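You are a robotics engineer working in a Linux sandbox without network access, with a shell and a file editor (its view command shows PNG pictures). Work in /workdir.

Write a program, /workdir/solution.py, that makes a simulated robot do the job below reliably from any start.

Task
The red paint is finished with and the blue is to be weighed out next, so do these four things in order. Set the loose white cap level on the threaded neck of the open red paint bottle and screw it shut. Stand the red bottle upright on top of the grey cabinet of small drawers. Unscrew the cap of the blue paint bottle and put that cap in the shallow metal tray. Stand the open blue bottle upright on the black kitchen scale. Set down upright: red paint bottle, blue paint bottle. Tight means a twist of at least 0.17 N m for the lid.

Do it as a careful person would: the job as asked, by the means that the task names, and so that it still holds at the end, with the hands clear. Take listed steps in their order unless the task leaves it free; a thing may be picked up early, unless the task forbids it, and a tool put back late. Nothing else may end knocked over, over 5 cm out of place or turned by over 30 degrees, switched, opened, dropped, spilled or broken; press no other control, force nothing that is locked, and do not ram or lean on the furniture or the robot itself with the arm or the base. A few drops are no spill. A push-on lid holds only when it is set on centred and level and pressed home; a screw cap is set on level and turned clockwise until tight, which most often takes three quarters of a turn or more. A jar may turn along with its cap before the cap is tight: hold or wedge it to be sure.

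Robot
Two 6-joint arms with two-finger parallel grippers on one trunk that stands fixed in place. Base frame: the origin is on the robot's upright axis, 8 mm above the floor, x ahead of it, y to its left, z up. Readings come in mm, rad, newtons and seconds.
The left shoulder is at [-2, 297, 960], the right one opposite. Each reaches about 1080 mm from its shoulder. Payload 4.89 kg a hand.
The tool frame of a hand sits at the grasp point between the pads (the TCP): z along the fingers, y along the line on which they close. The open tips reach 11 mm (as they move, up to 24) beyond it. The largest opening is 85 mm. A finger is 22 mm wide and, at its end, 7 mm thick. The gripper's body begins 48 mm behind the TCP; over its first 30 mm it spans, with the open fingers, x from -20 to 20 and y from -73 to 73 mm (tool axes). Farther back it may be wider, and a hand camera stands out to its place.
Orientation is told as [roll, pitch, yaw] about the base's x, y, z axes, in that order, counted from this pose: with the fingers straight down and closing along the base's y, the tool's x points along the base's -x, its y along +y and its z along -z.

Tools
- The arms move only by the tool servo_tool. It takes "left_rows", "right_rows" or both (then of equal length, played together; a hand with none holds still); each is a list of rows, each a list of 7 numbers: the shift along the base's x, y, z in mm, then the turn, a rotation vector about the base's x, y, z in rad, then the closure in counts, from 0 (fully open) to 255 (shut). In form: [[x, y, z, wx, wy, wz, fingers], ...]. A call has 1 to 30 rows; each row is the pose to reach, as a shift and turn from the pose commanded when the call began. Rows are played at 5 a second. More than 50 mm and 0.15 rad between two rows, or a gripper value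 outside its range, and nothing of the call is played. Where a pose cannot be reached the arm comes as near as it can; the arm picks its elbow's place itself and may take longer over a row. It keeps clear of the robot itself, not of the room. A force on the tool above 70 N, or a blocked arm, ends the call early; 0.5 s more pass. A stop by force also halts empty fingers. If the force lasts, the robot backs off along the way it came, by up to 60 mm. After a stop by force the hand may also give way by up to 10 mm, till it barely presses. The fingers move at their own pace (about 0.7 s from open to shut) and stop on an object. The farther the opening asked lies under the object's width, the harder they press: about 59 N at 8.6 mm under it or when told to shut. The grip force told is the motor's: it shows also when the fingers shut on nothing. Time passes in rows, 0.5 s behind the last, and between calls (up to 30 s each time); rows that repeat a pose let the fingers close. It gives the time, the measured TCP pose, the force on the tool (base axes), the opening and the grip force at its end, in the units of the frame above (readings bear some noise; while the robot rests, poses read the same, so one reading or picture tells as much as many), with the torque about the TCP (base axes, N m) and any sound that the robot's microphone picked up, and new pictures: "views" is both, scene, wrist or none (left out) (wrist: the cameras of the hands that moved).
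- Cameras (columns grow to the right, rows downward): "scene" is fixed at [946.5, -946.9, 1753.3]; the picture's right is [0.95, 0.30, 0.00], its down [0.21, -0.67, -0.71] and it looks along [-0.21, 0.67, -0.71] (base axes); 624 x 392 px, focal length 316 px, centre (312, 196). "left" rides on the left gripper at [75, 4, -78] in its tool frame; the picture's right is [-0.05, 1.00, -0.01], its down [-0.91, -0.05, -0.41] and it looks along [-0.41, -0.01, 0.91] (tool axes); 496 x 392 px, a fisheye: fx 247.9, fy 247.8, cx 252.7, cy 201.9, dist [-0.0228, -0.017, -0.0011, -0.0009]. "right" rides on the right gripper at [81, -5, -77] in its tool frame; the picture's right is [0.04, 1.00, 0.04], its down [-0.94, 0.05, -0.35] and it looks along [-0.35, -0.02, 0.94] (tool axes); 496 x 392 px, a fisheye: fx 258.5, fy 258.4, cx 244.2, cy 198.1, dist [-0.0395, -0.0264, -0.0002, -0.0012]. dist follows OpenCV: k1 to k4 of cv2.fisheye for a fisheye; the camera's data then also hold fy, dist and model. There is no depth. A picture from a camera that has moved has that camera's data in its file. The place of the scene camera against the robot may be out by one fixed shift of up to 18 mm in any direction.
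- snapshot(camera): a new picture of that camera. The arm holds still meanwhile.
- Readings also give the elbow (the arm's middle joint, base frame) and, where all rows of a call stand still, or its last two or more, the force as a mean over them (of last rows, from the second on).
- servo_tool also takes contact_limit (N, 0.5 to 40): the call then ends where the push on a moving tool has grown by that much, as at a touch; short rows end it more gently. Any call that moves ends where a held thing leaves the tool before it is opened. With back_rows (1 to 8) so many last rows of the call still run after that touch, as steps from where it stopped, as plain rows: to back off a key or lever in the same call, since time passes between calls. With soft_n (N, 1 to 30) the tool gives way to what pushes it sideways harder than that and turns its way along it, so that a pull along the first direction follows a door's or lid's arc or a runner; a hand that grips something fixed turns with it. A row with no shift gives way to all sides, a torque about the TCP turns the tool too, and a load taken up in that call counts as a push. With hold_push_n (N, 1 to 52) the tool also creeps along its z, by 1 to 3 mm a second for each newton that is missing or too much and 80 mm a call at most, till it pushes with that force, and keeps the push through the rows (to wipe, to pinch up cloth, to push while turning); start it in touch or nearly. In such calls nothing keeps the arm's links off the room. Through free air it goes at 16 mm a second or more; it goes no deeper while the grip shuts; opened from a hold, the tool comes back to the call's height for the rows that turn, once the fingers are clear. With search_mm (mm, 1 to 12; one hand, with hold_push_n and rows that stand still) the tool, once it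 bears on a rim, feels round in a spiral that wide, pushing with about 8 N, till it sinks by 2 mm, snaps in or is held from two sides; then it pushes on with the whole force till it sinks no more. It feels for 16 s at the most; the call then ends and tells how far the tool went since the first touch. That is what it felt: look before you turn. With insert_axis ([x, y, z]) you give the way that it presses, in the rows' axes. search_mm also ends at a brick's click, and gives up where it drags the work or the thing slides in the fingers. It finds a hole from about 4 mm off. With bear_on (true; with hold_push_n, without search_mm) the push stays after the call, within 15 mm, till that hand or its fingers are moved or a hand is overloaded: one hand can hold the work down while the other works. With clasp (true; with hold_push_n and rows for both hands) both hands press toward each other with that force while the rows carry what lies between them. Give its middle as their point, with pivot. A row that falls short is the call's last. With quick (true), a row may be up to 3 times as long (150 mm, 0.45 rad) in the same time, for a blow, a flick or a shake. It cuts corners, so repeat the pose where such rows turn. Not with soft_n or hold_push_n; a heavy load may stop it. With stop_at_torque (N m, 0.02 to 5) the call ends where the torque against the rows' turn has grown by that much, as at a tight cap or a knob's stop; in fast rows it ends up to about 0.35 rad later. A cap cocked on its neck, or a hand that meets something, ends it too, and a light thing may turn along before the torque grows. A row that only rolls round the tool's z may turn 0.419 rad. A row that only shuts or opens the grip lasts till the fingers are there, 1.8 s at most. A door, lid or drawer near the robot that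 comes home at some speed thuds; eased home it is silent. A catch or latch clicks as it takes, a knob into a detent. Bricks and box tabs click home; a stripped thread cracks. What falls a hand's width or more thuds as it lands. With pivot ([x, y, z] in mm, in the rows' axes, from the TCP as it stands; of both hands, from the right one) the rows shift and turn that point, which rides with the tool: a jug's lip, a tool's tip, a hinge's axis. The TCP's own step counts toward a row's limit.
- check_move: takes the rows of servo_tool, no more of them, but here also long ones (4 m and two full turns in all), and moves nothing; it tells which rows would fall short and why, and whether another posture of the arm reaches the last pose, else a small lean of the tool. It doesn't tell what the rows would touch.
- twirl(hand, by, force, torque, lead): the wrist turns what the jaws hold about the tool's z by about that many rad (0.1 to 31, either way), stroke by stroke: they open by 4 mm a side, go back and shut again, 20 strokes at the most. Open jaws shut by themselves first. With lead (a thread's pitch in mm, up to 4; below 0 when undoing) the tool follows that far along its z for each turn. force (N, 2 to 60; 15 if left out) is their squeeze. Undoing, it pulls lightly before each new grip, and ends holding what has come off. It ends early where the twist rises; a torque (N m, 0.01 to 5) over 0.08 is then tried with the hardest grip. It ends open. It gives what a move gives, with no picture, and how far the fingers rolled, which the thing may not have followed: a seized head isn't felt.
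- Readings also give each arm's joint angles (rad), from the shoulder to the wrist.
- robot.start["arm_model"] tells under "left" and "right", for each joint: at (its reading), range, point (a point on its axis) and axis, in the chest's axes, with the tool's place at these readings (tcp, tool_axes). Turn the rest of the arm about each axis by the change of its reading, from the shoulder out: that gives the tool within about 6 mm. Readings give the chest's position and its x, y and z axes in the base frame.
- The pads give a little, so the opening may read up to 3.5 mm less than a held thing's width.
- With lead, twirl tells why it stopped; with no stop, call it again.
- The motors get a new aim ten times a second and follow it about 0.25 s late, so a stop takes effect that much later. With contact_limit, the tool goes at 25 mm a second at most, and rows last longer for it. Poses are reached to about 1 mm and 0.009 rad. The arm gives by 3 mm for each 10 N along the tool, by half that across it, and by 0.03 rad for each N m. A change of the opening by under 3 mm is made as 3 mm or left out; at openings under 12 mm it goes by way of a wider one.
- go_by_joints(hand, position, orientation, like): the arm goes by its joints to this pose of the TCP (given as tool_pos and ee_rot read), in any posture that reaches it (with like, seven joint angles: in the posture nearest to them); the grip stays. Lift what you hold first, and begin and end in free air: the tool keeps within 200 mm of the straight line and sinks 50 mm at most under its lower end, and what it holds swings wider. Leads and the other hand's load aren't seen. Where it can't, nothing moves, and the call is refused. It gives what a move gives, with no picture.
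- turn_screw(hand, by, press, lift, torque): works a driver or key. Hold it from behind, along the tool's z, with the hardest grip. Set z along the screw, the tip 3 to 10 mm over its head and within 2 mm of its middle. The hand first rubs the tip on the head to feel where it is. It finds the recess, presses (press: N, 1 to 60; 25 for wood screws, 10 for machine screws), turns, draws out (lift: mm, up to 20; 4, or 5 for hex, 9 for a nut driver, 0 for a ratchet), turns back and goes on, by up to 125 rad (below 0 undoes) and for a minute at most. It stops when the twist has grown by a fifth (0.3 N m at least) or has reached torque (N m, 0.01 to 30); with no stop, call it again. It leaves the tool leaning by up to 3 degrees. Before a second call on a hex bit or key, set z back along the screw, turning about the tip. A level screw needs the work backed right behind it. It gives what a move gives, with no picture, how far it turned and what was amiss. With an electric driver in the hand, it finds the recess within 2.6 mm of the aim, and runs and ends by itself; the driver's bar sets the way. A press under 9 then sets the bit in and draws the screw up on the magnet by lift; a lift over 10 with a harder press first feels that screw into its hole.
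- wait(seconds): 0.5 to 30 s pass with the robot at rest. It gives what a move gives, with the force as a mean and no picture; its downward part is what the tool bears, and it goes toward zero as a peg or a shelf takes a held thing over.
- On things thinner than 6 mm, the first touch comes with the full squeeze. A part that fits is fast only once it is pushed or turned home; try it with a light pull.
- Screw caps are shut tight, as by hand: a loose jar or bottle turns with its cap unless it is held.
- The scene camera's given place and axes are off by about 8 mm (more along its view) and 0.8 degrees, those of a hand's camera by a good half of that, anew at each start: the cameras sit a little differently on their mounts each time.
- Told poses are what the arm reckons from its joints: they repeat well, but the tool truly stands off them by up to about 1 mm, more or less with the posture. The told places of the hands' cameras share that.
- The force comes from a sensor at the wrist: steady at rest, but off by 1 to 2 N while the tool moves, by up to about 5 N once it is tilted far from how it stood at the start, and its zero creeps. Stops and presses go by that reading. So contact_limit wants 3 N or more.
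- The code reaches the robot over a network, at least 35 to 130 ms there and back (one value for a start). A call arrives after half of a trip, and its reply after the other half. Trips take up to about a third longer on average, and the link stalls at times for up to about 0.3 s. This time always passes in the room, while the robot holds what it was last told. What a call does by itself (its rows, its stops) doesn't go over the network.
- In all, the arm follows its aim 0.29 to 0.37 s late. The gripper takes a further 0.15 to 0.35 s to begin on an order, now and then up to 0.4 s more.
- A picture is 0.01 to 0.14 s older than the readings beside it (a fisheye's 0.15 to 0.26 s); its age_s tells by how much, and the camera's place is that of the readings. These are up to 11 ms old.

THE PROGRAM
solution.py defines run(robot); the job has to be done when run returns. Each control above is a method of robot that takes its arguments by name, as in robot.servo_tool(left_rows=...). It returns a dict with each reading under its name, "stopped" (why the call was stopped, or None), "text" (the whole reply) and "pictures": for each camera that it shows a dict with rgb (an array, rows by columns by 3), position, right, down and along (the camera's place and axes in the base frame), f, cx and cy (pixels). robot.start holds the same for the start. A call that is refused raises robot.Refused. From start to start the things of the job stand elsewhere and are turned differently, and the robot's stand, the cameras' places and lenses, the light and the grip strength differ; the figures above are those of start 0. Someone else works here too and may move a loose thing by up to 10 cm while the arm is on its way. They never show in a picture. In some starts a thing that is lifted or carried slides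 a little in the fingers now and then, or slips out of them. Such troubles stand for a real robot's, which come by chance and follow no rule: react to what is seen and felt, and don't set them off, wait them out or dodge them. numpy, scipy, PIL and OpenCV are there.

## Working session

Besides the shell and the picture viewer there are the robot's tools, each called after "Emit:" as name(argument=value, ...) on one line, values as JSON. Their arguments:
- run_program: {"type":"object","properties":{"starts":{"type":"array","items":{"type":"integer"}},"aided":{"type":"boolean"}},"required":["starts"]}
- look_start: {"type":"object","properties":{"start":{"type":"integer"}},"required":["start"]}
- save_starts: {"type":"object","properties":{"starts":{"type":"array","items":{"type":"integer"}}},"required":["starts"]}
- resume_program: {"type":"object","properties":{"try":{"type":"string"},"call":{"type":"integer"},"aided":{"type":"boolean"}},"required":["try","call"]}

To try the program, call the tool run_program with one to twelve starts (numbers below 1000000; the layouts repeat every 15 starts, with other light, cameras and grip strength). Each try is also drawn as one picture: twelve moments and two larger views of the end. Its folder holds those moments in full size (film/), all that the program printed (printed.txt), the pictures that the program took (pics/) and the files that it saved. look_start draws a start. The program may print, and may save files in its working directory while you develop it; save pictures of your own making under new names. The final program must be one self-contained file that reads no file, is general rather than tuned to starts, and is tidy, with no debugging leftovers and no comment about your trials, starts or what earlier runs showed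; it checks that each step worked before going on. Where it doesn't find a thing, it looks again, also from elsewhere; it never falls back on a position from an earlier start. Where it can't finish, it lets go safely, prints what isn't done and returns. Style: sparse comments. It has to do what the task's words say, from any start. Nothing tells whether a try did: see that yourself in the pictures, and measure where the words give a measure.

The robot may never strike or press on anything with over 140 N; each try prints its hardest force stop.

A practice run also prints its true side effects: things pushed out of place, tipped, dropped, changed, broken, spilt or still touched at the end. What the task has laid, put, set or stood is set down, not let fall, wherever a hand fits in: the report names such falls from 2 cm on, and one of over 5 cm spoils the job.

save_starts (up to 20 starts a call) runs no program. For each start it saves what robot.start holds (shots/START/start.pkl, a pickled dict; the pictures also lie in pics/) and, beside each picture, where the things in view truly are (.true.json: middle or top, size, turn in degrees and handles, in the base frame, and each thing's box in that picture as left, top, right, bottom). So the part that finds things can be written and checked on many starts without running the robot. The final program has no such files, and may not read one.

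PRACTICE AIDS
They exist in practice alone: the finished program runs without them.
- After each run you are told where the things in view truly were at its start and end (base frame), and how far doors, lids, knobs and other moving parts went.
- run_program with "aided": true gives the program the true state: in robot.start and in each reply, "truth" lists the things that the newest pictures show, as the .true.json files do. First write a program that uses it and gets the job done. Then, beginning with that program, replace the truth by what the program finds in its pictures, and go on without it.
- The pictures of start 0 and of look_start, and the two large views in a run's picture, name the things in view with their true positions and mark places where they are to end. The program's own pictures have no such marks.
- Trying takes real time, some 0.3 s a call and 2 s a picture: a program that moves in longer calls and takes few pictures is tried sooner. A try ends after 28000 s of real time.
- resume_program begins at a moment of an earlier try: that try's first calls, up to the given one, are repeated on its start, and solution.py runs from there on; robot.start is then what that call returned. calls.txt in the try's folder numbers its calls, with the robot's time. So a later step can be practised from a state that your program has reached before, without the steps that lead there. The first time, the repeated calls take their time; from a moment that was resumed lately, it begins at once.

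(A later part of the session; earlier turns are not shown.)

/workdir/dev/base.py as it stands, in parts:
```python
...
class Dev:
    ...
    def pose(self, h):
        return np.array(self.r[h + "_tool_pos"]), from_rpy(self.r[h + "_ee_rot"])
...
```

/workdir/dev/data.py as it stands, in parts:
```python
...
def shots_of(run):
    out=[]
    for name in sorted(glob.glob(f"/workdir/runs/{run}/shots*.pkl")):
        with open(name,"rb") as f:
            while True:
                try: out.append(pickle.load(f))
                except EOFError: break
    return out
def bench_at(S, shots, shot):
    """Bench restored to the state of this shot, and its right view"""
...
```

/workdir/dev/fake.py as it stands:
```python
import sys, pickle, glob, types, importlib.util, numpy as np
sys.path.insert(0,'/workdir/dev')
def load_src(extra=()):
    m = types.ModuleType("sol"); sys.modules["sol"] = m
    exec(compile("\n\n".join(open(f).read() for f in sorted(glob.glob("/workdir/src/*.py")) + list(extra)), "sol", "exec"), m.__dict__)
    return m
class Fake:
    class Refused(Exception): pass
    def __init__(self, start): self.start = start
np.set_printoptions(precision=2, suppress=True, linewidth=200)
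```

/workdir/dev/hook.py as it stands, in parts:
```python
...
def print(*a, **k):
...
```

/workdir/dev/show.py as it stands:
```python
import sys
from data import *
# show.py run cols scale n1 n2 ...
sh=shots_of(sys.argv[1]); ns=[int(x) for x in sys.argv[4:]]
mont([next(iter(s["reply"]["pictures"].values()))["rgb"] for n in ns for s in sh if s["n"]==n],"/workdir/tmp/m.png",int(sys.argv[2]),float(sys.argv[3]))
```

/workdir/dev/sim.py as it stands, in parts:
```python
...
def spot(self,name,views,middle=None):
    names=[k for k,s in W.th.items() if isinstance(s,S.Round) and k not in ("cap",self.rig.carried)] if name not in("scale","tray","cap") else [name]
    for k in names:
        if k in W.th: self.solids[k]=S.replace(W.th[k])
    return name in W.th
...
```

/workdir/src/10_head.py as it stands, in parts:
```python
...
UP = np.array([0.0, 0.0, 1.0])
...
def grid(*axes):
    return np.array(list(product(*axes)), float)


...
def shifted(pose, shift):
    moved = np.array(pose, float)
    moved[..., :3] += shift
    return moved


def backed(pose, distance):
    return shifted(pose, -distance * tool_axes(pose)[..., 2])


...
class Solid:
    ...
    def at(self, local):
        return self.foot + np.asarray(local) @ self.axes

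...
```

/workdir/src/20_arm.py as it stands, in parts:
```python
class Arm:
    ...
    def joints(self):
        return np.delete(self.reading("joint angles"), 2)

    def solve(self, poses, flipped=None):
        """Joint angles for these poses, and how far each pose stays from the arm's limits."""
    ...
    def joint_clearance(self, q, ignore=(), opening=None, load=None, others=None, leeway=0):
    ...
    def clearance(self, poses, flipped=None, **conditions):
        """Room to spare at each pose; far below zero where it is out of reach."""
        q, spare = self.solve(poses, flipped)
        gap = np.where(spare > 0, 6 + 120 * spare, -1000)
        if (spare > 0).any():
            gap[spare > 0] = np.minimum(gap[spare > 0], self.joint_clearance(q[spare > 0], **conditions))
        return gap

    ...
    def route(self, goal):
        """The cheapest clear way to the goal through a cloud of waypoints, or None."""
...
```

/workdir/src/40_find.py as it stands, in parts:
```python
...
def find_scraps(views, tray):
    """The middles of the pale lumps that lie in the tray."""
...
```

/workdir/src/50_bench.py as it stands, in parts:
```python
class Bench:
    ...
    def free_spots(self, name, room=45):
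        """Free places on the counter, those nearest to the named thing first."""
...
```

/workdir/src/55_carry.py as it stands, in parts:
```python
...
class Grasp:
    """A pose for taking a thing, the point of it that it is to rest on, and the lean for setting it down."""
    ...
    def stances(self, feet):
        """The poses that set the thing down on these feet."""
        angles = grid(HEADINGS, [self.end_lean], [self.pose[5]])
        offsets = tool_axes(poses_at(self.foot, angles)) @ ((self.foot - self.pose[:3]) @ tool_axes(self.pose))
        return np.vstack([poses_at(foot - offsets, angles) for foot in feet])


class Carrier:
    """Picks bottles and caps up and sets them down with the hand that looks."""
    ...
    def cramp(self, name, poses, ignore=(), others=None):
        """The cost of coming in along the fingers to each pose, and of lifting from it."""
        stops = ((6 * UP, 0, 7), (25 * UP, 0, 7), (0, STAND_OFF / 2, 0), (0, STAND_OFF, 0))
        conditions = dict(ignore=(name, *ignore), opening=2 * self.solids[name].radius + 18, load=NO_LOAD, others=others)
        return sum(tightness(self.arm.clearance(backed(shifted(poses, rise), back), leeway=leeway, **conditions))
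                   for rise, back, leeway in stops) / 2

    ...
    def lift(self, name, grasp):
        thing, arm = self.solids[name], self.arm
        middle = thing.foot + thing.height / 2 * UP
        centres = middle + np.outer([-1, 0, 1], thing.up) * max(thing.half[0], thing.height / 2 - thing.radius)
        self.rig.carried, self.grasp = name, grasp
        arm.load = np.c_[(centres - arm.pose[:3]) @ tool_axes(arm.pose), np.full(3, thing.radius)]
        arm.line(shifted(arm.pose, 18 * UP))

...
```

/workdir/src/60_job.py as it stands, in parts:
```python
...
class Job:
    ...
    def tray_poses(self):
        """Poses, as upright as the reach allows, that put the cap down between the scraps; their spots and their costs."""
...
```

Emit:
run_program(starts=[30,31,32,33,34,35,36,39], aided=true)

```text
start 30: the program ran to its end; ended at 478 s after 154 calls; force stops 0; side effects: none; picture: runs/023_start30/film.png
truly, at the start (base frame, mm): red paint bottle middle [566.0, 84.0, 841.0], turned -4.0 degrees; small parts cabinet top top [756.0, 82.0, 1092.0], turned -45.0 degrees; blue paint bottle middle [616.0, -92.0, 841.0], turned -23.0 degrees; scrap tray middle [1093.0, -483.0, 803.0], turned -165.0 degrees; kitchen scale pan top [883.0, -303.0, 810.0], turned 38.0 degrees; top left small parts cabinet drawer middle [650.0, 181.0, 1040.0], slid to 0.0 (shut 0.0, open 125.0); model brick middle [689.0, 114.0, 1027.0], turned -169.0 degrees
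truly, at the end (base frame, mm): red paint bottle middle [751.0, 75.0, 1142.0], turned -4.0 degrees; small parts cabinet top top [756.0, 82.0, 1092.0], turned -45.0 degrees; blue paint bottle middle [883.0, -299.0, 860.0], turned -68.0 degrees; scrap tray middle [1091.0, -486.0, 803.0], turned -164.0 degrees; kitchen scale pan top [883.0, -303.0, 810.0], turned 38.0 degrees; top right small parts cabinet drawer middle [856.0, -24.0, 1040.0], slid to 0.0 (shut 0.0, open 125.0); second right small parts cabinet drawer middle [856.0, -24.0, 967.0], slid to 0.0 (shut 0.0, open 125.0); top third small parts cabinet drawer middle [787.0, 44.0, 1040.0], slid to 0.0 (shut 0.0, open 125.0); lid middle [751.0, 75.0, 1186.0], turned 148.0 degrees; third right small parts cabinet drawer middle [856.0, -24.0, 894.0], slid to 0.0 (shut 0.0, open 125.0); kitchen scale middle [894.0, -317.0, 801.0], turned 38.0 degrees; second third small parts cabinet drawer middle [787.0, 44.0, 967.0], slid to 0.0 (shut 0.0, open 125.0); lid middle [1035.0, -144.0, 886.0], turned 0.0 degrees; lid middle [1075.0, -198.0, 886.0], turned -38.0 degrees; top left small parts cabinet drawer middle [650.0, 181.0, 1040.0], slid to 0.0 (shut 0.0, open 125.0); kitchen scale tare button middle [990.0, -351.0, 812.0], slid to -0.0 (shut 0.0, open 2.0)
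truly, parts that move: top left small parts cabinet drawer slides from 0 (shut) to 125 (open) mm: 0 at the start, 0 to 0 on the way, 0 at the end; second left small parts cabinet drawer slides from 0 (shut) to 125 (open) mm: -0 at the start, -0 to -0 on the way, -0 at the end; top second small parts cabinet drawer slides from 0 (shut) to 125 (open) mm: 0 at the start, 0 to 0 on the way, 0 at the end; third left small parts cabinet drawer slides from 0 (shut) to 125 (open) mm: 0 at the start, 0 to 0 on the way, 0 at the end; second second small parts cabinet drawer slides from 0 (shut) to 125 (open) mm: 0 at the start, 0 to 0 on the way, 0 at the end; bottom left small parts cabinet drawer slides from 0 (shut) to 125 (open) mm: 0 at the start, 0 to 0 on the way, 0 at the end; third second small parts cabinet drawer slides from 0 (shut) to 125 (open) mm: 0 at the start, 0 to 0 on the way, 0 at the end; top third small parts cabinet drawer slides from 0 (shut) to 125 (open) mm: 0 at the start, 0 to 0 on the way, 0 at the end
Done.

start 31: the program ran to its end; ended at 493 s after 163 calls; force stops 0; side effects: none; picture: runs/023_start31/film.png
truly, at the start (base frame, mm): red paint bottle middle [597.0, -38.0, 850.0], turned -108.0 degrees; small parts cabinet top top [738.0, 84.0, 1101.0], turned -44.0 degrees; blue paint bottle middle [998.0, -240.0, 850.0], turned -113.0 degrees; scrap tray middle [1122.0, -471.0, 812.0], turned -122.0 degrees; kitchen scale pan top [927.0, -346.0, 819.0], turned 36.0 degrees; top left small parts cabinet drawer middle [629.0, 181.0, 1049.0], slid to 0.0 (shut 0.0, open 125.0); model brick middle [676.0, 75.0, 1036.0], turned 144.0 degrees; top second small parts cabinet drawer middle [700.0, 114.0, 1049.0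], slid to 0.0 (shut 0.0, open 125.0); second left small parts cabinet drawer middle [629.0, 181.0, 976.0], slid to -0.0 (shut 0.0, open 125.0); model brick middle [715.0, 101.0, 1036.0], turned 177.0 degrees
truly, at the end (base frame, mm): red paint bottle middle [735.0, 76.0, 1150.0], turned -89.0 degrees; small parts cabinet top top [738.0, 84.0, 1101.0], turned -44.0 degrees; blue paint bottle middle [926.0, -347.0, 868.0], turned -95.0 degrees; scrap tray middle [1121.0, -474.0, 812.0], turned -122.0 degrees; kitchen scale middle [938.0, -360.0, 810.0], turned 36.0 degrees; top left small parts cabinet drawer middle [629.0, 181.0, 1049.0], slid to 0.0 (shut 0.0, open 125.0); kitchen scale tare button middle [1033.0, -397.0, 820.0], slid to -0.0 (shut 0.0, open 2.0); second left small parts cabinet drawer middle [629.0, 181.0, 976.0], slid to -0.0 (shut 0.0, open 125.0); foam offcut middle [1109.0, -466.0, 811.0], turned -75.0 degrees; foam offcut middle [1111.0, -507.0, 811.0], turned -25.0 degrees; third left small parts cabinet drawer middle [629.0, 181.0, 903.0], slid to 0.0 (shut 0.0, open 125.0); lid middle [1142.0, -470.0, 813.0], turned -124.0 degrees; lid middle [1057.0, -187.0, 895.0], turned -25.0 degrees; foam offcut middle [1148.0, -451.0, 811.0], turned -125.0 degrees; lid middle [1115.0, -234.0, 895.0], turned -63.0 degrees
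truly, parts that move: top left small parts cabinet drawer slides from 0 (shut) to 125 (open) mm: 0 at the start, 0 to 0 on the way, 0 at the end; top second small parts cabinet drawer slides from 0 (shut) to 125 (open) mm: 0 at the start, 0 to 0 on the way, 0 at the end; second left small parts cabinet drawer slides from 0 (shut) to 125 (open) mm: -0 at the start, -0 to -0 on the way, -0 at the end; second second small parts cabinet drawer slides from 0 (shut) to 125 (open) mm: 0 at the start, 0 to 0 on the way, 0 at the end; third left small parts cabinet drawer slides from 0 (shut) to 125 (open) mm: 0 at the start, 0 to 0 on the way, 0 at the end; bottom left small parts cabinet drawer slides from 0 (shut) to 125 (open) mm: 0 at the start, 0 to 0 on the way, 0 at the end; third second small parts cabinet drawer slides from 0 (shut) to 125 (open) mm: 0 at the start, 0 to 0 on the way, 0 at the end; top third small parts cabinet drawer slides from 0 (shut) to 125 (open) mm: 0 at the start, 0 to 0 on the way, 0 at the end
Done.

start 32: the program ran to its end; ended at 611 s after 177 calls; force stops 0; side effects: none; picture: runs/023_start32/film.png
truly, at the start (base frame, mm): red paint bottle middle [403.0, -474.0, 855.0], turned 40.0 degrees; small parts cabinet top top [637.0, -396.0, 1106.0], turned -85.0 degrees; blue paint bottle middle [517.0, -383.0, 855.0], turned -140.0 degrees; scrap tray middle [548.0, -990.0, 817.0], turned -162.0 degrees; kitchen scale pan top [498.0, -718.0, 824.0], turned -14.0 degrees; top left small parts cabinet drawer middle [618.0, -252.0, 1053.0], slid to 0.0 (shut 0.0, open 125.0)
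truly, at the end (base frame, mm): red paint bottle middle [628.0, -398.0, 1155.0], turned 56.0 degrees; small parts cabinet top top [637.0, -396.0, 1106.0], turned -85.0 degrees; blue paint bottle middle [497.0, -715.0, 873.0], turned 133.0 degrees; scrap tray middle [548.0, -990.0, 817.0], turned -163.0 degrees; kitchen scale pan top [498.0, -718.0, 824.0], turned -14.0 degrees; top right small parts cabinet drawer middle [646.0, -542.0, 1053.0], slid to 0.0 (shut 0.0, open 125.0); second right small parts cabinet drawer middle [646.0, -542.0, 980.0], slid to 0.0 (shut 0.0, open 125.0); top third small parts cabinet drawer middle [637.0, -445.0, 1053.0], slid to 0.0 (shut 0.0, open 125.0); model brick middle [592.0, -478.0, 967.0], turned 106.0 degrees; lid middle [628.0, -398.0, 1199.0], turned 97.0 degrees; second third small parts cabinet drawer middle [637.0, -445.0, 980.0], slid to 0.0 (shut 0.0, open 125.0); model brick middle [584.0, -362.0, 1040.0], turned 103.0 degrees; third right small parts cabinet drawer middle [646.0, -542.0, 907.0], slid to 0.0 (shut 0.0, open 125.0); top second small parts cabinet drawer middle [627.0, -348.0, 1053.0], slid to 0.0 (shut 0.0, open 125.0); third third small parts cabinet drawer middle [637.0, -445.0, 907.0], slid to 0.0 (shut 0.0, open 125.0); lid middle [722.0, -713.0, 899.0], turned -7.0 degrees
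truly, parts that move: top left small parts cabinet drawer slides from 0 (shut) to 125 (open) mm: 0 at the start, 0 to 0 on the way, 0 at the end; top second small parts cabinet drawer slides from 0 (shut) to 125 (open) mm: 0 at the start, 0 to 0 on the way, 0 at the end; top third small parts cabinet drawer slides from 0 (shut) to 125 (open) mm: 0 at the start, 0 to 0 on the way, 0 at the end; second second small parts cabinet drawer slides from 0 (shut) to 125 (open) mm: 0 at the start, 0 to 0 on the way, 0 at the end; second left small parts cabinet drawer slides from 0 (shut) to 125 (open) mm: -0 at the start, -0 to -0 on the way, -0 at the end; second third small parts cabinet drawer slides from 0 (shut) to 125 (open) mm: 0 at the start, 0 to 0 on the way, 0 at the end; top right small parts cabinet drawer slides from 0 (shut) to 125 (open) mm: 0 at the start, 0 to 0 on the way, 0 at the end; third second small parts cabinet drawer slides from 0 (shut) to 125 (open) mm: 0 at the start, 0 to 0 on the way, 0 at the end
uncap_blue: the right hand has no clear way
Done.

start 33: the program ran to its end; ended at 466 s after 143 calls; force stops 0; side effects: none; picture: runs/023_start33/film.png
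truly, at the start (base frame, mm): red paint bottle middle [706.0, -243.0, 843.0], turned 35.0 degrees; small parts cabinet top top [777.0, 77.0, 1094.0], turned -46.0 degrees; blue paint bottle middle [701.0, -29.0, 843.0], turned 100.0 degrees; scrap tray middle [1028.0, -526.0, 805.0], turned 174.0 degrees; kitchen scale pan top [871.0, -344.0, 812.0], turned 51.0 degrees; top left small parts cabinet drawer middle [673.0, 179.0, 1041.0], slid to 0.0 (shut 0.0, open 125.0); model brick middle [727.0, 58.0, 1028.0], turned 137.0 degrees
truly, at the end (base frame, mm): red paint bottle middle [772.0, 70.0, 1143.0], turned 64.0 degrees; small parts cabinet top top [777.0, 77.0, 1094.0], turned -46.0 degrees; blue paint bottle middle [871.0, -345.0, 861.0], turned 86.0 degrees; scrap tray middle [1025.0, -528.0, 805.0], turned 174.0 degrees; kitchen scale pan top [871.0, -344.0, 812.0], turned 51.0 degrees; kitchen scale middle [884.0, -356.0, 803.0], turned 51.0 degrees; kitchen scale tare button middle [986.0, -367.0, 813.0], slid to -0.0 (shut 0.0, open 2.0); top right small parts cabinet drawer middle [874.0, -31.0, 1041.0], slid to 0.0 (shut 0.0, open 125.0); top left small parts cabinet drawer middle [673.0, 179.0, 1041.0], slid to 0.0 (shut 0.0, open 125.0); foam offcut middle [991.0, -534.0, 803.0], turned -89.0 degrees; second right small parts cabinet drawer middle [874.0, -31.0, 968.0], slid to 0.0 (shut 0.0, open 125.0); second left small parts cabinet drawer middle [673.0, 179.0, 968.0], slid to -0.0 (shut 0.0, open 125.0); lid middle [1060.0, -177.0, 887.0], turned -11.0 degrees; foam offcut middle [1027.0, -514.0, 803.0], turned -139.0 degrees; lid middle [1040.0, -538.0, 806.0], turned 64.0 degrees; lid middle [1117.0, -235.0, 887.0], turned -72.0 degrees
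truly, parts that move: top left small parts cabinet drawer slides from 0 (shut) to 125 (open) mm: 0 at the start, 0 to 0 on the way, 0 at the end; second left small parts cabinet drawer slides from 0 (shut) to 125 (open) mm: -0 at the start, -0 to -0 on the way, -0 at the end; top second small parts cabinet drawer slides from 0 (shut) to 125 (open) mm: 0 at the start, 0 to 0 on the way, 0 at the end; third left small parts cabinet drawer slides from 0 (shut) to 125 (open) mm: 0 at the start, 0 to 0 on the way, 0 at the end; second second small parts cabinet drawer slides from 0 (shut) to 125 (open) mm: 0 at the start, 0 to 0 on the way, 0 at the end; bottom left small parts cabinet drawer slides from 0 (shut) to 125 (open) mm: 0 at the start, 0 to 0 on the way, 0 at the end; top third small parts cabinet drawer slides from 0 (shut) to 125 (open) mm: 0 at the start, 0 to 0 on the way, 0 at the end; second third small parts cabinet drawer slides from 0 (shut) to 125 (open) mm: 0 at the start, 0 to 0 on the way, 0 at the end
Done.

start 34: the program ran to its end; ended at 453 s after 147 calls; force stops 0; side effects: none; picture: runs/023_start34/film.png
truly, at the start (base frame, mm): red paint bottle middle [651.0, -259.0, 846.0], turned 7.0 degrees; small parts cabinet top top [761.0, -9.0, 1097.0], turned -50.0 degrees; blue paint bottle middle [745.0, -294.0, 846.0], turned -69.0 degrees; scrap tray middle [1002.0, -655.0, 808.0], turned 39.0 degrees; kitchen scale pan top [844.0, -416.0, 815.0], turned 36.0 degrees; top left small parts cabinet drawer middle [665.0, 100.0, 1045.0], slid to 0.0 (shut 0.0, open 125.0); top second small parts cabinet drawer middle [726.0, 26.0, 1045.0], slid to 0.0 (shut 0.0, open 125.0); second left small parts cabinet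 drawer middle [665.0, 100.0, 972.0], slid to -0.0 (shut 0.0, open 125.0)
truly, at the end (base frame, mm): red paint bottle middle [758.0, -16.0, 1146.0], turned 31.0 degrees; small parts cabinet top top [761.0, -9.0, 1097.0], turned -50.0 degrees; blue paint bottle middle [845.0, -417.0, 864.0], turned -86.0 degrees; scrap tray middle [1000.0, -658.0, 808.0], turned 39.0 degrees; kitchen scale pan top [844.0, -416.0, 815.0], turned 36.0 degrees; kitchen scale middle [854.0, -431.0, 806.0], turned 36.0 degrees; kitchen scale tare button middle [949.0, -468.0, 816.0], slid to -0.0 (shut 0.0, open 2.0); top right small parts cabinet drawer middle [850.0, -124.0, 1045.0], slid to 0.0 (shut 0.0, open 125.0); second right small parts cabinet drawer middle [850.0, -124.0, 972.0], slid to 0.0 (shut 0.0, open 125.0); lid middle [1016.0, -266.0, 891.0], turned -72.0 degrees; lid middle [1058.0, -319.0, 891.0], turned -2.0 degrees; lid middle [1105.0, -368.0, 891.0], turned -53.0 degrees; lid middle [1005.0, -634.0, 809.0], turned -84.0 degrees; foam offcut middle [967.0, -670.0, 807.0], turned 36.0 degrees; third right small parts cabinet drawer middle [850.0, -124.0, 899.0], slid to 0.0 (shut 0.0, open 125.0); top third small parts cabinet drawer middle [788.0, -49.0, 1045.0], slid to 0.0 (shut 0.0, open 125.0)
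truly, parts that move: top left small parts cabinet drawer slides from 0 (shut) to 125 (open) mm: 0 at the start, 0 to 0 on the way, 0 at the end; top second small parts cabinet drawer slides from 0 (shut) to 125 (open) mm: 0 at the start, 0 to 0 on the way, 0 at the end; second left small parts cabinet drawer slides from 0 (shut) to 125 (open) mm: -0 at the start, -0 to -0 on the way, -0 at the end; third left small parts cabinet drawer slides from 0 (shut) to 125 (open) mm: 0 at the start, 0 to 0 on the way, 0 at the end; top third small parts cabinet drawer slides from 0 (shut) to 125 (open) mm: 0 at the start, 0 to 0 on the way, 0 at the end; second second small parts cabinet drawer slides from 0 (shut) to 125 (open) mm: 0 at the start, 0 to 0 on the way, 0 at the end; second third small parts cabinet drawer slides from 0 (shut) to 125 (open) mm: 0 at the start, 0 to 0 on the way, 0 at the end; top right small parts cabinet drawer slides from 0 (shut) to 125 (open) mm: 0 at the start, 0 to 0 on the way, 0 at the end
Done.

start 35: the program ran to its end; ended at 526 s after 163 calls; force stops 0; side effects: none; picture: runs/023_start35/film.png
truly, at the start (base frame, mm): red paint bottle middle [527.0, -699.0, 855.0], turned 46.0 degrees; small parts cabinet top top [641.0, -420.0, 1106.0], turned -88.0 degrees; blue paint bottle middle [406.0, -598.0, 855.0], turned 92.0 degrees; scrap tray middle [469.0, -1117.0, 817.0], turned 73.0 degrees; kitchen scale pan top [422.0, -900.0, 824.0], turned 19.0 degrees; model brick middle [591.0, -383.0, 1040.0], turned 100.0 degrees; top third small parts cabinet drawer middle [638.0, -468.0, 1053.0], slid to 0.0 (shut 0.0, open 125.0); top second small parts cabinet drawer middle [635.0, -371.0, 1053.0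], slid to 0.0 (shut 0.0, open 125.0); top right small parts cabinet drawer middle [642.0, -565.0, 1053.0], slid to 0.0 (shut 0.0, open 125.0); top left small parts cabinet drawer middle [631.0, -274.0, 1053.0], slid to 0.0 (shut 0.0, open 125.0); model brick middle [594.0, -480.0, 967.0], turned 79.0 degrees; second third small parts cabinet drawer middle [638.0, -468.0, 980.0], slid to 0.0 (shut 0.0, open 125.0); second second small parts cabinet drawer middle [635.0, -371.0, 980.0], slid to 0.0 (shut 0.0, open 125.0); lid middle [406.0, -598.0, 899.0], turned 92.0 degrees
truly, at the end (base frame, mm): red paint bottle middle [633.0, -422.0, 1155.0], turned 75.0 degrees; small parts cabinet top top [641.0, -420.0, 1106.0], turned -88.0 degrees; blue paint bottle middle [423.0, -899.0, 873.0], turned 78.0 degrees; scrap tray middle [469.0, -1117.0, 817.0], turned 73.0 degrees; kitchen scale pan top [422.0, -900.0, 824.0], turned 19.0 degrees; top right small parts cabinet drawer middle [642.0, -565.0, 1053.0], slid to 0.0 (shut 0.0, open 125.0); kitchen scale middle [427.0, -917.0, 815.0], turned 19.0 degrees; lid middle [697.0, -871.0, 899.0], turned -56.0 degrees; lid middle [680.0, -937.0, 899.0], turned -120.0 degrees; second right small parts cabinet drawer middle [642.0, -565.0, 980.0], slid to 0.0 (shut 0.0, open 125.0); kitchen scale tare button middle [507.0, -981.0, 825.0], slid to -0.0 (shut 0.0, open 2.0); lid middle [690.0, -1018.0, 899.0], turned -72.0 degrees; violet paint bottle middle [697.0, -871.0, 855.0], turned -56.0 degrees; sand paint bottle middle [680.0, -937.0, 855.0], turned -120.0 degrees; third right small parts cabinet drawer middle [642.0, -565.0, 907.0], slid to 0.0 (shut 0.0, open 125.0); top third small parts cabinet drawer middle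 [638.0, -468.0, 1053.0], slid to 0.0 (shut 0.0, open 125.0)
truly, parts that move: top third small parts cabinet drawer slides from 0 (shut) to 125 (open) mm: 0 at the start, 0 to 0 on the way, 0 at the end; top second small parts cabinet drawer slides from 0 (shut) to 125 (open) mm: 0 at the start, 0 to 0 on the way, 0 at the end; top right small parts cabinet drawer slides from 0 (shut) to 125 (open) mm: 0 at the start, 0 to 0 on the way, 0 at the end; top left small parts cabinet drawer slides from 0 (shut) to 125 (open) mm: 0 at the start, 0 to 0 on the way, 0 at the end; second third small parts cabinet drawer slides from 0 (shut) to 125 (open) mm: 0 at the start, 0 to 0 on the way, 0 at the end; second second small parts cabinet drawer slides from 0 (shut) to 125 (open) mm: 0 at the start, 0 to 0 on the way, 0 at the end; second left small parts cabinet drawer slides from 0 (shut) to 125 (open) mm: -0 at the start, -0 to -0 on the way, -0 at the end; third second small parts cabinet drawer slides from 0 (shut) to 125 (open) mm: 0 at the start, 0 to 0 on the way, 0 at the end
Done.

start 36: the program ran to its end; ended at 390 s after 91 calls; force stops 0; side effects: red paint is still touched; picture: runs/023_start36/film.png
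truly, at the start (base frame, mm): red paint bottle middle [679.0, -131.0, 842.0], turned -111.0 degrees; small parts cabinet top top [712.0, 146.0, 1093.0], turned -44.0 degrees; blue paint bottle middle [597.0, -113.0, 842.0], turned -140.0 degrees; scrap tray middle [1061.0, -503.0, 804.0], turned -140.0 degrees; kitchen scale pan top [867.0, -296.0, 811.0], turned 38.0 degrees; top left small parts cabinet drawer middle [603.0, 242.0, 1041.0], slid to 0.0 (shut 0.0, open 125.0); model brick middle [658.0, 131.0, 1028.0], turned 144.0 degrees; top second small parts cabinet drawer middle [673.0, 175.0, 1041.0], slid to 0.0 (shut 0.0, open 125.0); model brick middle [667.0, 169.0, 1028.0], turned 169.0 degrees; lid middle [597.0, -113.0, 887.0], turned -140.0 degrees; second left small parts cabinet drawer middle [603.0, 242.0, 968.0], slid to -0.0 (shut 0.0, open 125.0)
truly, at the end (base frame, mm): red paint bottle middle [563.0, -21.0, 860.0], turned -96.0 degrees; small parts cabinet top top [712.0, 146.0, 1093.0], turned -44.0 degrees; blue paint bottle middle [597.0, -113.0, 842.0], turned -140.0 degrees; scrap tray middle [1061.0, -503.0, 804.0], turned -140.0 degrees; kitchen scale pan top [867.0, -296.0, 811.0], turned 38.0 degrees; lid middle [562.0, -21.0, 905.0], turned 54.0 degrees; lid middle [597.0, -113.0, 887.0], turned -140.0 degrees; rubble stone middle [637.0, 144.0, 811.0], turned 36.0 degrees; rubble stone middle [688.0, 147.0, 811.0], turned 139.0 degrees; third third small parts cabinet drawer middle [743.0, 108.0, 895.0], slid to 0.0 (shut 0.0, open 125.0); third second small parts cabinet drawer middle [673.0, 175.0, 895.0], slid to 0.0 (shut 0.0, open 125.0); bottom third small parts cabinet drawer middle [743.0, 108.0, 822.0], slid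 to 0.0 (shut 0.0, open 125.0); bottom second small parts cabinet drawer middle [673.0, 175.0, 822.0], slid to 0.0 (shut 0.0, open 125.0); rubble stone middle [578.0, 203.0, 811.0], turned 55.0 degrees; model brick middle [658.0, 131.0, 1028.0], turned 144.0 degrees; second third small parts cabinet drawer middle [743.0, 108.0, 968.0], slid to 0.0 (shut 0.0, open 125.0)
truly, parts that move: top left small parts cabinet drawer slides from 0 (shut) to 125 (open) mm: 0 at the start, 0 to 0 on the way, 0 at the end; top second small parts cabinet drawer slides from 0 (shut) to 125 (open) mm: 0 at the start, 0 to 0 on the way, 0 at the end; second left small parts cabinet drawer slides from 0 (shut) to 125 (open) mm: -0 at the start, -0 to -0 on the way, -0 at the end; second second small parts cabinet drawer slides from 0 (shut) to 125 (open) mm: 0 at the start, 0 to 0 on the way, 0 at the end; top third small parts cabinet drawer slides from 0 (shut) to 125 (open) mm: 0 at the start, 0 to 0 on the way, 0 at the end; third left small parts cabinet drawer slides from 0 (shut) to 125 (open) mm: 0 at the start, 0 to 0 on the way, 0 at the end; bottom left small parts cabinet drawer slides from 0 (shut) to 125 (open) mm: 0 at the start, 0 to 0 on the way, 0 at the end; third second small parts cabinet drawer slides from 0 (shut) to 125 (open) mm: 0 at the start, 0 to 0 on the way, 0 at the end
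shelve_red: the right hand has no clear way
recovering: the right hand has no clear way
recovering: the right hand has no clear way
recovering: the right hand has no clear way
shelve_red: the right hand has no clear way
recovering: the right hand has no clear way
recovering: the right hand has no clear way
recovering: the right hand has no clear way
shelve_red: the right hand has no clear way
recovering: the right hand has no clear way
recovering: the right hand has no clear way
recovering: the right hand has no clear way
shelve_red: the right hand has no clear way
recovering: the right hand has no clear way
recovering: the right hand has no clear way
recovering: the right hand has no clear way
shelve_red: the right hand has no clear way
recovering: the right hand has no clear way
recovering: the right hand has no clear way
recovering: the right hand has no clear way
Not done: standing the red bottle on the cabinet; putting the blue bottle's cap in the tray; standing the blue bottle on the scale

start 39: the program ran to its end; ended at 487 s after 161 calls; force stops 0; side effects: none; picture: runs/023_start39/film.png
truly, at the start (base frame, mm): red paint bottle middle [832.0, -234.0, 855.0], turned -127.0 degrees; small parts cabinet top top [796.0, 48.0, 1106.0], turned -48.0 degrees; blue paint bottle middle [668.0, -102.0, 855.0], turned -57.0 degrees; scrap tray middle [1133.0, -535.0, 817.0], turned -58.0 degrees; kitchen scale pan top [911.0, -401.0, 824.0], turned 53.0 degrees; top left small parts cabinet drawer middle [695.0, 153.0, 1054.0], slid to 0.0 (shut 0.0, open 125.0); model brick middle [733.0, 44.0, 1041.0], turned 140.0 degrees
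truly, at the end (base frame, mm): small parts cabinet top top [796.0, 48.0, 1106.0], turned -48.0 degrees; blue paint bottle middle [910.0, -400.0, 873.0], turned -103.0 degrees; scrap tray middle [1131.0, -532.0, 817.0], turned -58.0 degrees; kitchen scale pan top [911.0, -401.0, 824.0], turned 53.0 degrees; top right small parts cabinet drawer middle [889.0, -64.0, 1054.0], slid to 0.0 (shut 0.0, open 125.0); kitchen scale middle [925.0, -412.0, 815.0], turned 53.0 degrees; lid middle [1077.0, -239.0, 900.0], turned -79.0 degrees; lid middle [1122.0, -285.0, 900.0], turned -67.0 degrees; kitchen scale tare button middle [1027.0, -419.0, 825.0], slid to -0.0 (shut 0.0, open 2.0); second right small parts cabinet drawer middle [889.0, -64.0, 981.0], slid to 0.0 (shut 0.0, open 125.0); violet paint bottle middle [1077.0, -239.0, 855.0], turned -79.0 degrees; lid middle [1183.0, -330.0, 900.0], turned -70.0 degrees; sand paint bottle middle [1122.0, -285.0, 855.0], turned -67.0 degrees; third right small parts cabinet drawer middle [889.0, -64.0, 908.0], slid to 0.0 (shut 0.0, open 125.0); top third small parts cabinet drawer middle [825.0, 9.0, 1054.0], slid to 0.0 (shut 0.0, open 125.0); orange paint bottle middle [1183.0, -330.0, 855.0], turned -70.0 degrees
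truly, parts that move: top left small parts cabinet drawer slides from 0 (shut) to 125 (open) mm: 0 at the start, 0 to 0 on the way, 0 at the end; second left small parts cabinet drawer slides from 0 (shut) to 125 (open) mm: -0 at the start, -0 to -0 on the way, -0 at the end; top second small parts cabinet drawer slides from 0 (shut) to 125 (open) mm: 0 at the start, 0 to 0 on the way, 0 at the end; top third small parts cabinet drawer slides from 0 (shut) to 125 (open) mm: 0 at the start, 0 to 0 on the way, 0 at the end; second second small parts cabinet drawer slides from 0 (shut) to 125 (open) mm: 0 at the start, 0 to 0 on the way, 0 at the end; second third small parts cabinet drawer slides from 0 (shut) to 125 (open) mm: 0 at the start, 0 to 0 on the way, 0 at the end; top right small parts cabinet drawer slides from 0 (shut) to 125 (open) mm: 0 at the start, 0 to 0 on the way, 0 at the end; second right small parts cabinet drawer slides from 0 (shut) to 125 (open) mm: 0 at the start, 0 to 0 on the way, 0 at the end
Done.
```

```bash
cd /workdir; ./lg 023_start36 78 95 150; echo; grep -n -B6 -A3 "no clear way" runs/023_start32/log.txt | cut -c1-150; for s in 30 31 32 33 34 35 36 39; do echo == $s; grep "JUMP\|tray at\|in tray\|SHORT" runs/023_start$s/log.txt | cut -c1-140 | sed 's/np.float64//; s/array//g'; done
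```

```text
78 t244 shelve_red>move_bottle>pick>travel r 8  [550 -68 959] w 54.1 gf 0 
79 t244 shelve_red>move_bottle>pick>shoot r 1  [550 -68 959] w 54.1 gf 0 
    spot red False [562.8 -21.2 794. ] 0.97
80 t247 shelve_red>move_bottle>pick>locate>look_at>travel r 5  [530 -98 977] w 54.1 gf 0 
81 t248 shelve_red>move_bottle>pick>locate>look_at>shoot r 1  [530 -98 977] w 54.1 gf 0 
    spot red True [563.3 -22.  794. ] 0.92
82 t252 shelve_red>move_bottle>pick>travel r 14  [483 -44 933] w 54.1 gf 0 
83 t253 shelve_red>move_bottle>pick>shoot r 1  [483 -44 933] w 54.1 gf 0 
    spot red True [563.7 -20.8 794. ] 0.95
84 t256 shelve_red>move_bottle>pick>reach_in>line r 6  [524 -32 896] w 54.1 gf 0 
85 t262 shelve_red>move_bottle>pick>reach_in>feel r 30  [563 -21 860] w 54.1 gf 0 
86 t264 shelve_red>move_bottle>pick>grip r 1  [563 -21 860] w 34.1 gf 32 
87 t266 shelve_red>move_bottle>pick>lift>line r 3  [563 -20 878] w 34.1 gf 32 
    truth held red paint bottle [13. -0. 11.] tilt 0 
PRINT shelve_red: the right hand has no clear way
PRINT recovering: the right hand has no clear way
PRINT recovering: the right hand has no clear way
PRINT recovering: the right hand has no clear way
88 t297 shelve_red>let_go>travel l 1  [ 390  440 1149] w 70.5 gf 0 
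PRINT shelve_red: the right hand has no clear way
PRINT recovering: the right hand has no clear way
PRINT recovering: the right hand has no clear way
PRINT recovering: the right hand has no clear way
89 t328 shelve_red>let_go>travel l 1  [ 390  440 1149] w 70.5 gf 0 
PRINT shelve_red: the right hand has no clear way
PRINT recovering: the right hand has no clear way
PRINT recovering: the right hand has no clear way
PRINT recovering: the right hand has no clear way
90 t359 shelve_red>let_go>travel l 1  [ 390  440 1149] w 70.5 gf 0 
PRINT shelve_red: the right hand has no clear way
PRINT recovering: the right hand has no clear way
PRINT recovering: the right hand has no clear way
PRINT recovering: the right hand has no clear way
91 t390 shelve_red>let_go>travel l 1  [ 390  440 1149] w 70.5 gf 0 
PRINT shelve_red: the right hand has no clear way
PRINT recovering: the right hand has no clear way
PRINT recovering: the right hand has no clear way
PRINT recovering: the right hand has no clear way
PRINT Not done: standing the red bottle on the cabinet; putting the blue bottle's cap in the tray; standing the blue bottle on the scale

161-113 t358 uncap_blue>unscrew>feel r 19  [ 413 -403  918] w 42.0 gf 0 
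162-114 t391 uncap_blue>unscrew>twirl r 0 {'by': -14, 'force': 30, 'lead': -4.0, 'torque': 1.0} [ 412 -403  928] w 23.2 gf 58 STOP it has come off its
163-    TEXT fingers rolled: -6.981 | strokes: 3 | stopped: it has come off its thread and is still held
164-115 t392 uncap_blue>unscrew>grip r 1  [ 412 -403  928] w 23.2 gf 25 
165-116 t394 uncap_blue>unscrew>lift>line r 3  [ 412 -402  946] w 23.2 gf 24 
166-    truth held lid [ 0.  0. 14.] tilt 0 
167:PRINT uncap_blue: the right hand has no clear way
168-117 t426 recover>put>travel r 8  [ 471 -498  857] w 23.2 gf 25 
169-118 t431 recover>put>feel r 22  [ 471 -498  830] w 23.2 gf 25 STOP touch
170-119 t432 recover>put>release>grip r 1  [ 471 -498  830] w 42.4 gf 0 
== 30
PRINT tray at 1.77 [0.  0.6 2.6]
PRINT in tray None [1108.2 -486.4  796.1]
PRINT in tray (([1105.5, -487.1,  796.1]), ([0., 0., 1.]), (0.37)) [1108.2 -486.4  796.1]
== 31
PRINT tray at 3.0 [0.  0.8 2.6]
PRINT in tray (([1142.1, -470.1,  804.1]), ([0., 0., 1.]), (0.35)) [1137.7 -468.2  804.1]
== 32
PRINT tray at 4.7 [4.2 0.1 0. ]
PRINT in tray (([  538.4, -1000.6,   809.1]), ([0., 0., 1.]), (0.57)) [ 539.7 -999.4  809.1]
== 33
PRINT tray at 0.12 [6.3 0.3 2.1]
PRINT in tray (([1039.6, -536. ,  795.3]), ([0., 0., 1.]), (0.45)) [1037.9 -532.1  795.3]
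== 34
PRINT tray at 2.47 [6.5 0.4 2.1]
PRINT in tray (([1006.8, -634. ,  801.7]), ([0., 0., 1.]), (0.45)) [1003.2 -631.9  801.7]
== 35
PRINT tray at 1.7 [0.5 0.  0. ]
PRINT in tray (([  461.9, -1127.8,   809.5]), ([0., 0., 1.]), (0.44)) [  461.6 -1127.    809.5]
== 36
== 39
PRINT tray at 3.74 [0.  0.9 0.5]
PRINT in tray (([1155.2, -530.8,  809.6]), ([0., 0., 1.]), (0.25)) [1147.7 -540.6  809.6]
PRINT in tray (([1156.3, -530.4,  809.6]), ([0., 0., 1.]), (0.32)) [1147.7 -540.6  809.6]
```

```bash
cd /workdir; ./lg 023_start36 68 79 130; cd dev; cat > dbg5.py <<'E'
from data import *
import sys,time
S=load_src(); UP=S.UP
np.set_printoptions(precision=2,suppress=True,linewidth=160)
sh=shots_of("023_start36"); s=[x for x in sh if x["n"]==83][0]
b,v=bench_at(S,sh,s); arm=b.arm; b.rig.arms["left"].flipped=True
b.spot("red",[v],b.solids["red"].foot)
c=S.Carrier(b); pose=S.backed(arm.pose,-110); print(pose)
def setp(p):
    arm.pose=p; q=arm.solve(p[None])[0][0]; b.rig.reply["right_joint angles"]=np.insert(q,2,0); b.rig.reply["right_grip_width"]=34; arm.opening=27
arm.line=lambda p,**k:setp(p)
setp(pose); c.lift("red",S.Grasp(pose,b.solids["red"].foot,pose[4]))
print(arm.solve(arm.pose[None]), arm.clearance(arm.pose[None]))
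for k in b.solids: print(k, arm.joint_clearance(arm.joints[None],ignore=[x for x in b.solids if x!=k]), end="; ")
print()
cab=b.solids["cabinet"]
for feet in (cab.at(S.grid([0, -50, 50, -100, 100], [-10], [300])), b.free_spots("red")[:40:4]):
    poses=c.grasp.stances(feet); costs=c.cramp("red",poses); i=np.argsort(costs)[:4]; print(costs[i], poses[i,3])
    print([arm.route(S.shifted(poses[k],25*UP)) is not None for k in i])
print(arm.solve(np.array([S.shifted(arm.pose,z*UP) for z in (0,20,50,100,200,300)])))
print(arm.clearance(np.array([S.shifted(arm.pose,z*UP) for z in (0,20,50,100,200,300)])))
E
python3 dbg5.py; python3 show.py 023_start36 3 0.8 75 79 83
```

```text
68 t221 cap_red>touch_top>touch>travel r 2  [563 -21 935] w 0.0 gf 32 
69 t224 cap_red>touch_top>touch>feel r 21  [563 -20 919] w 0.0 gf 32 STOP touch
70 t226 cap_red>touch_top>touch>line r 3  [563 -21 934] w 0.0 gf 32 
PRINT top over rim 3.7 97.9
71 t227 cap_red>line r 5  [563 -21 974] w 0.0 gf 32 
72 t229 shelve_red>let_go>grip l 1  [563 -22 852] w 70.5 gf 0 
73 t231 shelve_red>let_go>line l 7  [495  -3 856] w 70.5 gf 0 
74 t236 shelve_red>let_go>travel l 20  [ 390  440 1149] w 70.5 gf 0 
75 t238 shelve_red>stand_up>locate>look_at>travel r 6  [ 589    1 1042] w 0.0 gf 32 
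76 t239 shelve_red>stand_up>locate>look_at>shoot r 1  [ 589    1 1042] w 0.0 gf 32 
    spot red True [562.8 -21.2 794. ] 0.97
77 t241 shelve_red>move_bottle>pick>grip r 1  [ 590    1 1042] w 54.1 gf 0 
78 t244 shelve_red>move_bottle>pick>travel r 8  [550 -68 959] w 54.1 gf 0 
79 t244 shelve_red>move_bottle>pick>shoot r 1  [550 -68 959] w 54.1 gf 0 
    spot red False [562.8 -21.2 794. ] 0.97
[563.27 -22.   860.     0.26   0.85   0.  ]
(array([[0.54, 0.56, 2.14, 3.53, 1.78, 0.18]]), array([0.6])) [-43.21]
shelf [35.93]; mast [35.93]; cabinet [35.93]; counter [18.]; wall [35.93]; scale [35.93]; tray [35.93]; red [35.93]; bottle 8 [35.93]; bottle 9 [35.93]; blue [25.75]; bottle 11 [35.93]; bottle 12 [35.93]; bottle 13 [-43.21]; 
[0. 0. 0. 0.] [0.   0.26 0.52 0.79]
[False, False, False, False]
[0. 0. 0. 0.] [2.36 2.62 2.62 2.09]
[False, False, False, False]
(array([[0.54, 0.56, 2.14, 3.53, 1.78, 0.18],
       [0.54, 0.51, 2.14, 3.48, 1.78, 0.18],
       [0.54, 0.44, 2.13, 3.4 , 1.78, 0.18],
       [0.54, 0.33, 2.1 , 3.26, 1.78, 0.18],
       [0.54, 0.16, 2.  , 2.98, 1.78, 0.18],
       [0.54, 0.05, 1.83, 2.71, 1.78, 0.18]]), array([0.6 , 0.61, 0.61, 0.64, 0.68, 0.68]))
[-43.21 -43.21 -42.     8.    35.93  35.93]
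```

View /workdir/tmp/m.png

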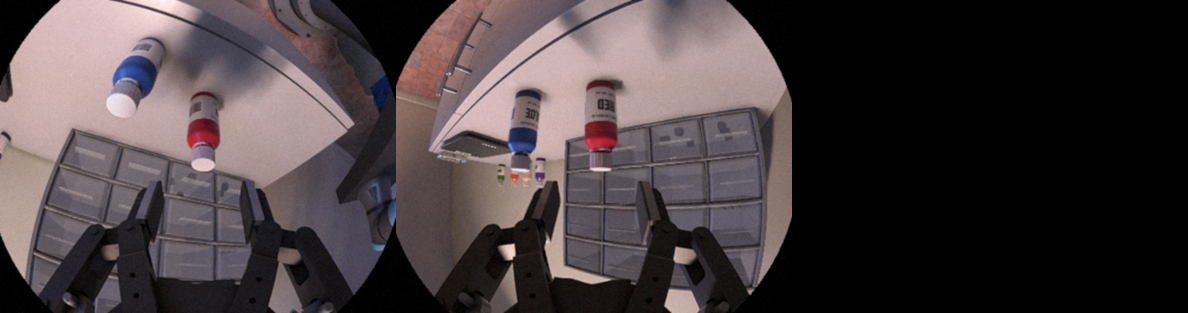

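```bash
cd /workdir/dev; cat > t_hue.py <<'E'
from data import *
import sys,os
from multiprocessing import Pool
S=load_src()
def one(run):
    run=os.path.basename(run); sh=shots_of(run); out={"red":[],"blue":[]}
    for s in sh:
        if "red" not in s["solids"] or "blue" not in s["solids"]: continue
        for k in out:
            h=int(np.degrees(np.angle(s["solids"][k]["colour"])))
            if not out[k] or out[k][-1]!=h: out[k].append(h)
    others=[(int(np.degrees(np.angle(v["colour"]))),*v["foot"].astype(int).tolist()) for k,v in sh[-1]["solids"].items() if k.startswith("bottle")]
    return f"{run} {out} {len(others)} {[o[0] for o in others]}"
print("\n".join(Pool(2).map(one,sys.argv[1:])))
E
python3 t_hue.py ../runs/023* ../runs/022*
cat > dbg6.py <<'E'
from data import *
import sys,time
S=load_src(); UP=S.UP
np.set_printoptions(precision=2,suppress=True,linewidth=160)
sh=shots_of("023_start32")
bs=[s for s in sh if s["where"][:2]==["uncap_blue","view_tray"]][:2]
bef=[bench_at(S,sh,s) for s in bs]
s=[x for x in sh if x["n"]<=116][-1]
b,v=bench_at(S,sh,s); arm=b.arm; b.rig.arms["left"].flipped=True
job=S.Job(Fake(sh[0]["start"])); job.rig=b.rig; job.bench=b; job.solids=b.solids; job.worker=b.arm; job.scraps=S.find_scraps([x[1] for x in bef],b.solids["tray"])
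arm.load=np.array([[0,0,18,12.]]); arm.opening=19; b.rig.reply["right_grip_width"]=23.3
for h in (-2,-1,0,1,2,3):
    p=np.r_[412,-402,946,h,0,0.]; arm.pose=p; b.rig.reply["right_joint angles"]=np.insert(arm.solve(p[None])[0][0],2,0)
    poses,pl,costs=job.tray_poses(); i=np.argsort(costs)[:8]; g=S.shifted(poses,45*UP); ok=[]
    for k in i[:4]:
        arm.pose=np.r_[p[:3],p[3]-g[k,5],0,g[k,5]]; ok.append(arm.route(g[k]) is not None)
    print(h, arm.joints, arm.clearance(p[None]), costs[i[[0,-1]]], poses[i[0],3:], arm.solve(g[i[:1]])[0], ok)
E
python3 dbg6.py; grep -n "^11[4-7] " ../runs/023_start32/calls.txt
```

```text
023_start30 {'red': [2, 1, 2, 3, 4, 3], 'blue': [-131, -130, -131, -130, -129, -132]} 4 [20, 40, -90, 112]
023_start31 {'red': [13, 14, 15, 12, 14, 15, 14, 13, 15], 'blue': [-128, -129, -128, -126, -125, -129, -128]} 4 [52, 31, -89, 120]
023_start32 {'red': [-9, -8, -9, -8, -10, -9, -8], 'blue': [-137, -136, -137, -138, -137, -138, -136, -137, -136, -137, -136, -137, -134, -135, -137]} 4 [10, 34, -99, 102]
023_start33 {'red': [-1, 0, -1, -2, -1, -2, 0, -1, 0], 'blue': [-132, -134, -133, -130, -135]} 4 [15, -96, 36, 104]
023_start34 {'red': [0, -2, 0, -1, 0, 1], 'blue': [-132, -137, -136, -137, -131, -132, -133, -131, -132, -128, -131]} 4 [17, 37, -96, 111]
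023_start35 {'red': [-8, -4, -5, -4, -5, -12, -6, -5], 'blue': [-132, -134, -131, -136, -135, -134, -135, -134, -133]} 4 [12, 33, -89, 100]
023_start36 {'red': [-9, -7, -10, -7, -9, -7, -8, -9, -7], 'blue': [-134, -135, -134, -133, -135, -133, -135, -136]} 5 [11, 33, -92, 102, -28]
023_start39 {'red': [9, 13, 8, 10, 9, -2, 9], 'blue': [-130, -131, -132, -131, -132, -130, -129, -130]} 4 [26, 48, -96, 117]
022_start22 {'red': [5, 7, 5, 6, 5, 6, 7], 'blue': [-129, -130, -129, -131, -130, -129, -128, -130, -128, -129, -132, -127, -128]} 4 [22, 40, -86, 112]
022_start23 {'red': [-8, -9, -15, -16, -9, -17, -9, -8], 'blue': [-135, -136, -137, -138, -135, -136, -137, -135, -133, -135]} 4 [10, 33, -93, 104]
022_start25 {'red': [7, 8, 6, 7, 9, 6, 9], 'blue': [-129, -124, -127, -129, -130, -129, -130, -129, -128, -127, -128, -127, -128]} 4 [25, 42, -92, 112]
022_start26 {'red': [6, 5, 4, 3, 6, 4, 6, 7], 'blue': [-130, -129, -131, -129]} 4 [22, -91, 115, 42]
022_start27 {'red': [0, -2, -5, -3, -4, -2, -3, -4, -5, -3], 'blue': [-133, -134, -133, -132, -133, -134, -133, -134, -133, -131]} 4 [15, 37, -96, 108]
022_start28 {'red': [-3, -1, -3, -2, -1, -5, -3, -1], 'blue': [-133, -137, -132, -133, -132, -131, -129]} 4 [15, -101, 35, 110]
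-2 [-0.34 -0.29  2.34  2.04  1.57  1.66] [-0.1] [2.27 2.55] [-2.09  0.    0.  ] [[-1.07  0.69  1.32  2.01  1.57  1.03]] [False, False, False, False]
-1 [-0.34 -0.29  2.34  2.04  1.57  0.66] [-0.1] [2.26 2.55] [-2.09  0.    0.  ] [[-1.07  0.69  1.32  2.01  1.57  1.03]] [False, False, False, False]
0 [-0.34 -0.29  2.34  2.04  1.57 -0.34] [-0.1] [2.29 2.51] [-2.09  0.    0.  ] [[-1.07  0.69  1.32  2.01  1.57  1.03]] [False, False, False, False]
1 [-0.34 -0.29  2.34  2.04  1.57 -1.34] [-0.1] [2.27 2.53] [1.05 0.   0.  ] [[-1.07  0.69  1.32  2.01  1.57 -2.11]] [False, False, False, False]
2 [-0.34 -0.29  2.34  2.04  1.57 -2.34] [-0.1] [2.25 2.56] [1.05 0.   0.  ] [[-1.07  0.69  1.32  2.01  1.57 -2.11]] [False, False, False, False]
3 [-0.34 -0.29  2.34  2.04  1.57  2.94] [-0.1] [2.31 2.58] [-2.09  0.    0.  ] [[-1.07  0.69  1.32  2.01  1.57  1.03]] [False, False, False, False]
114:114 390.6 s twirl
115:115 392.3 s servo_tool
116:116 393.6 s servo_tool
117:117 426.0 s servo_tool
```

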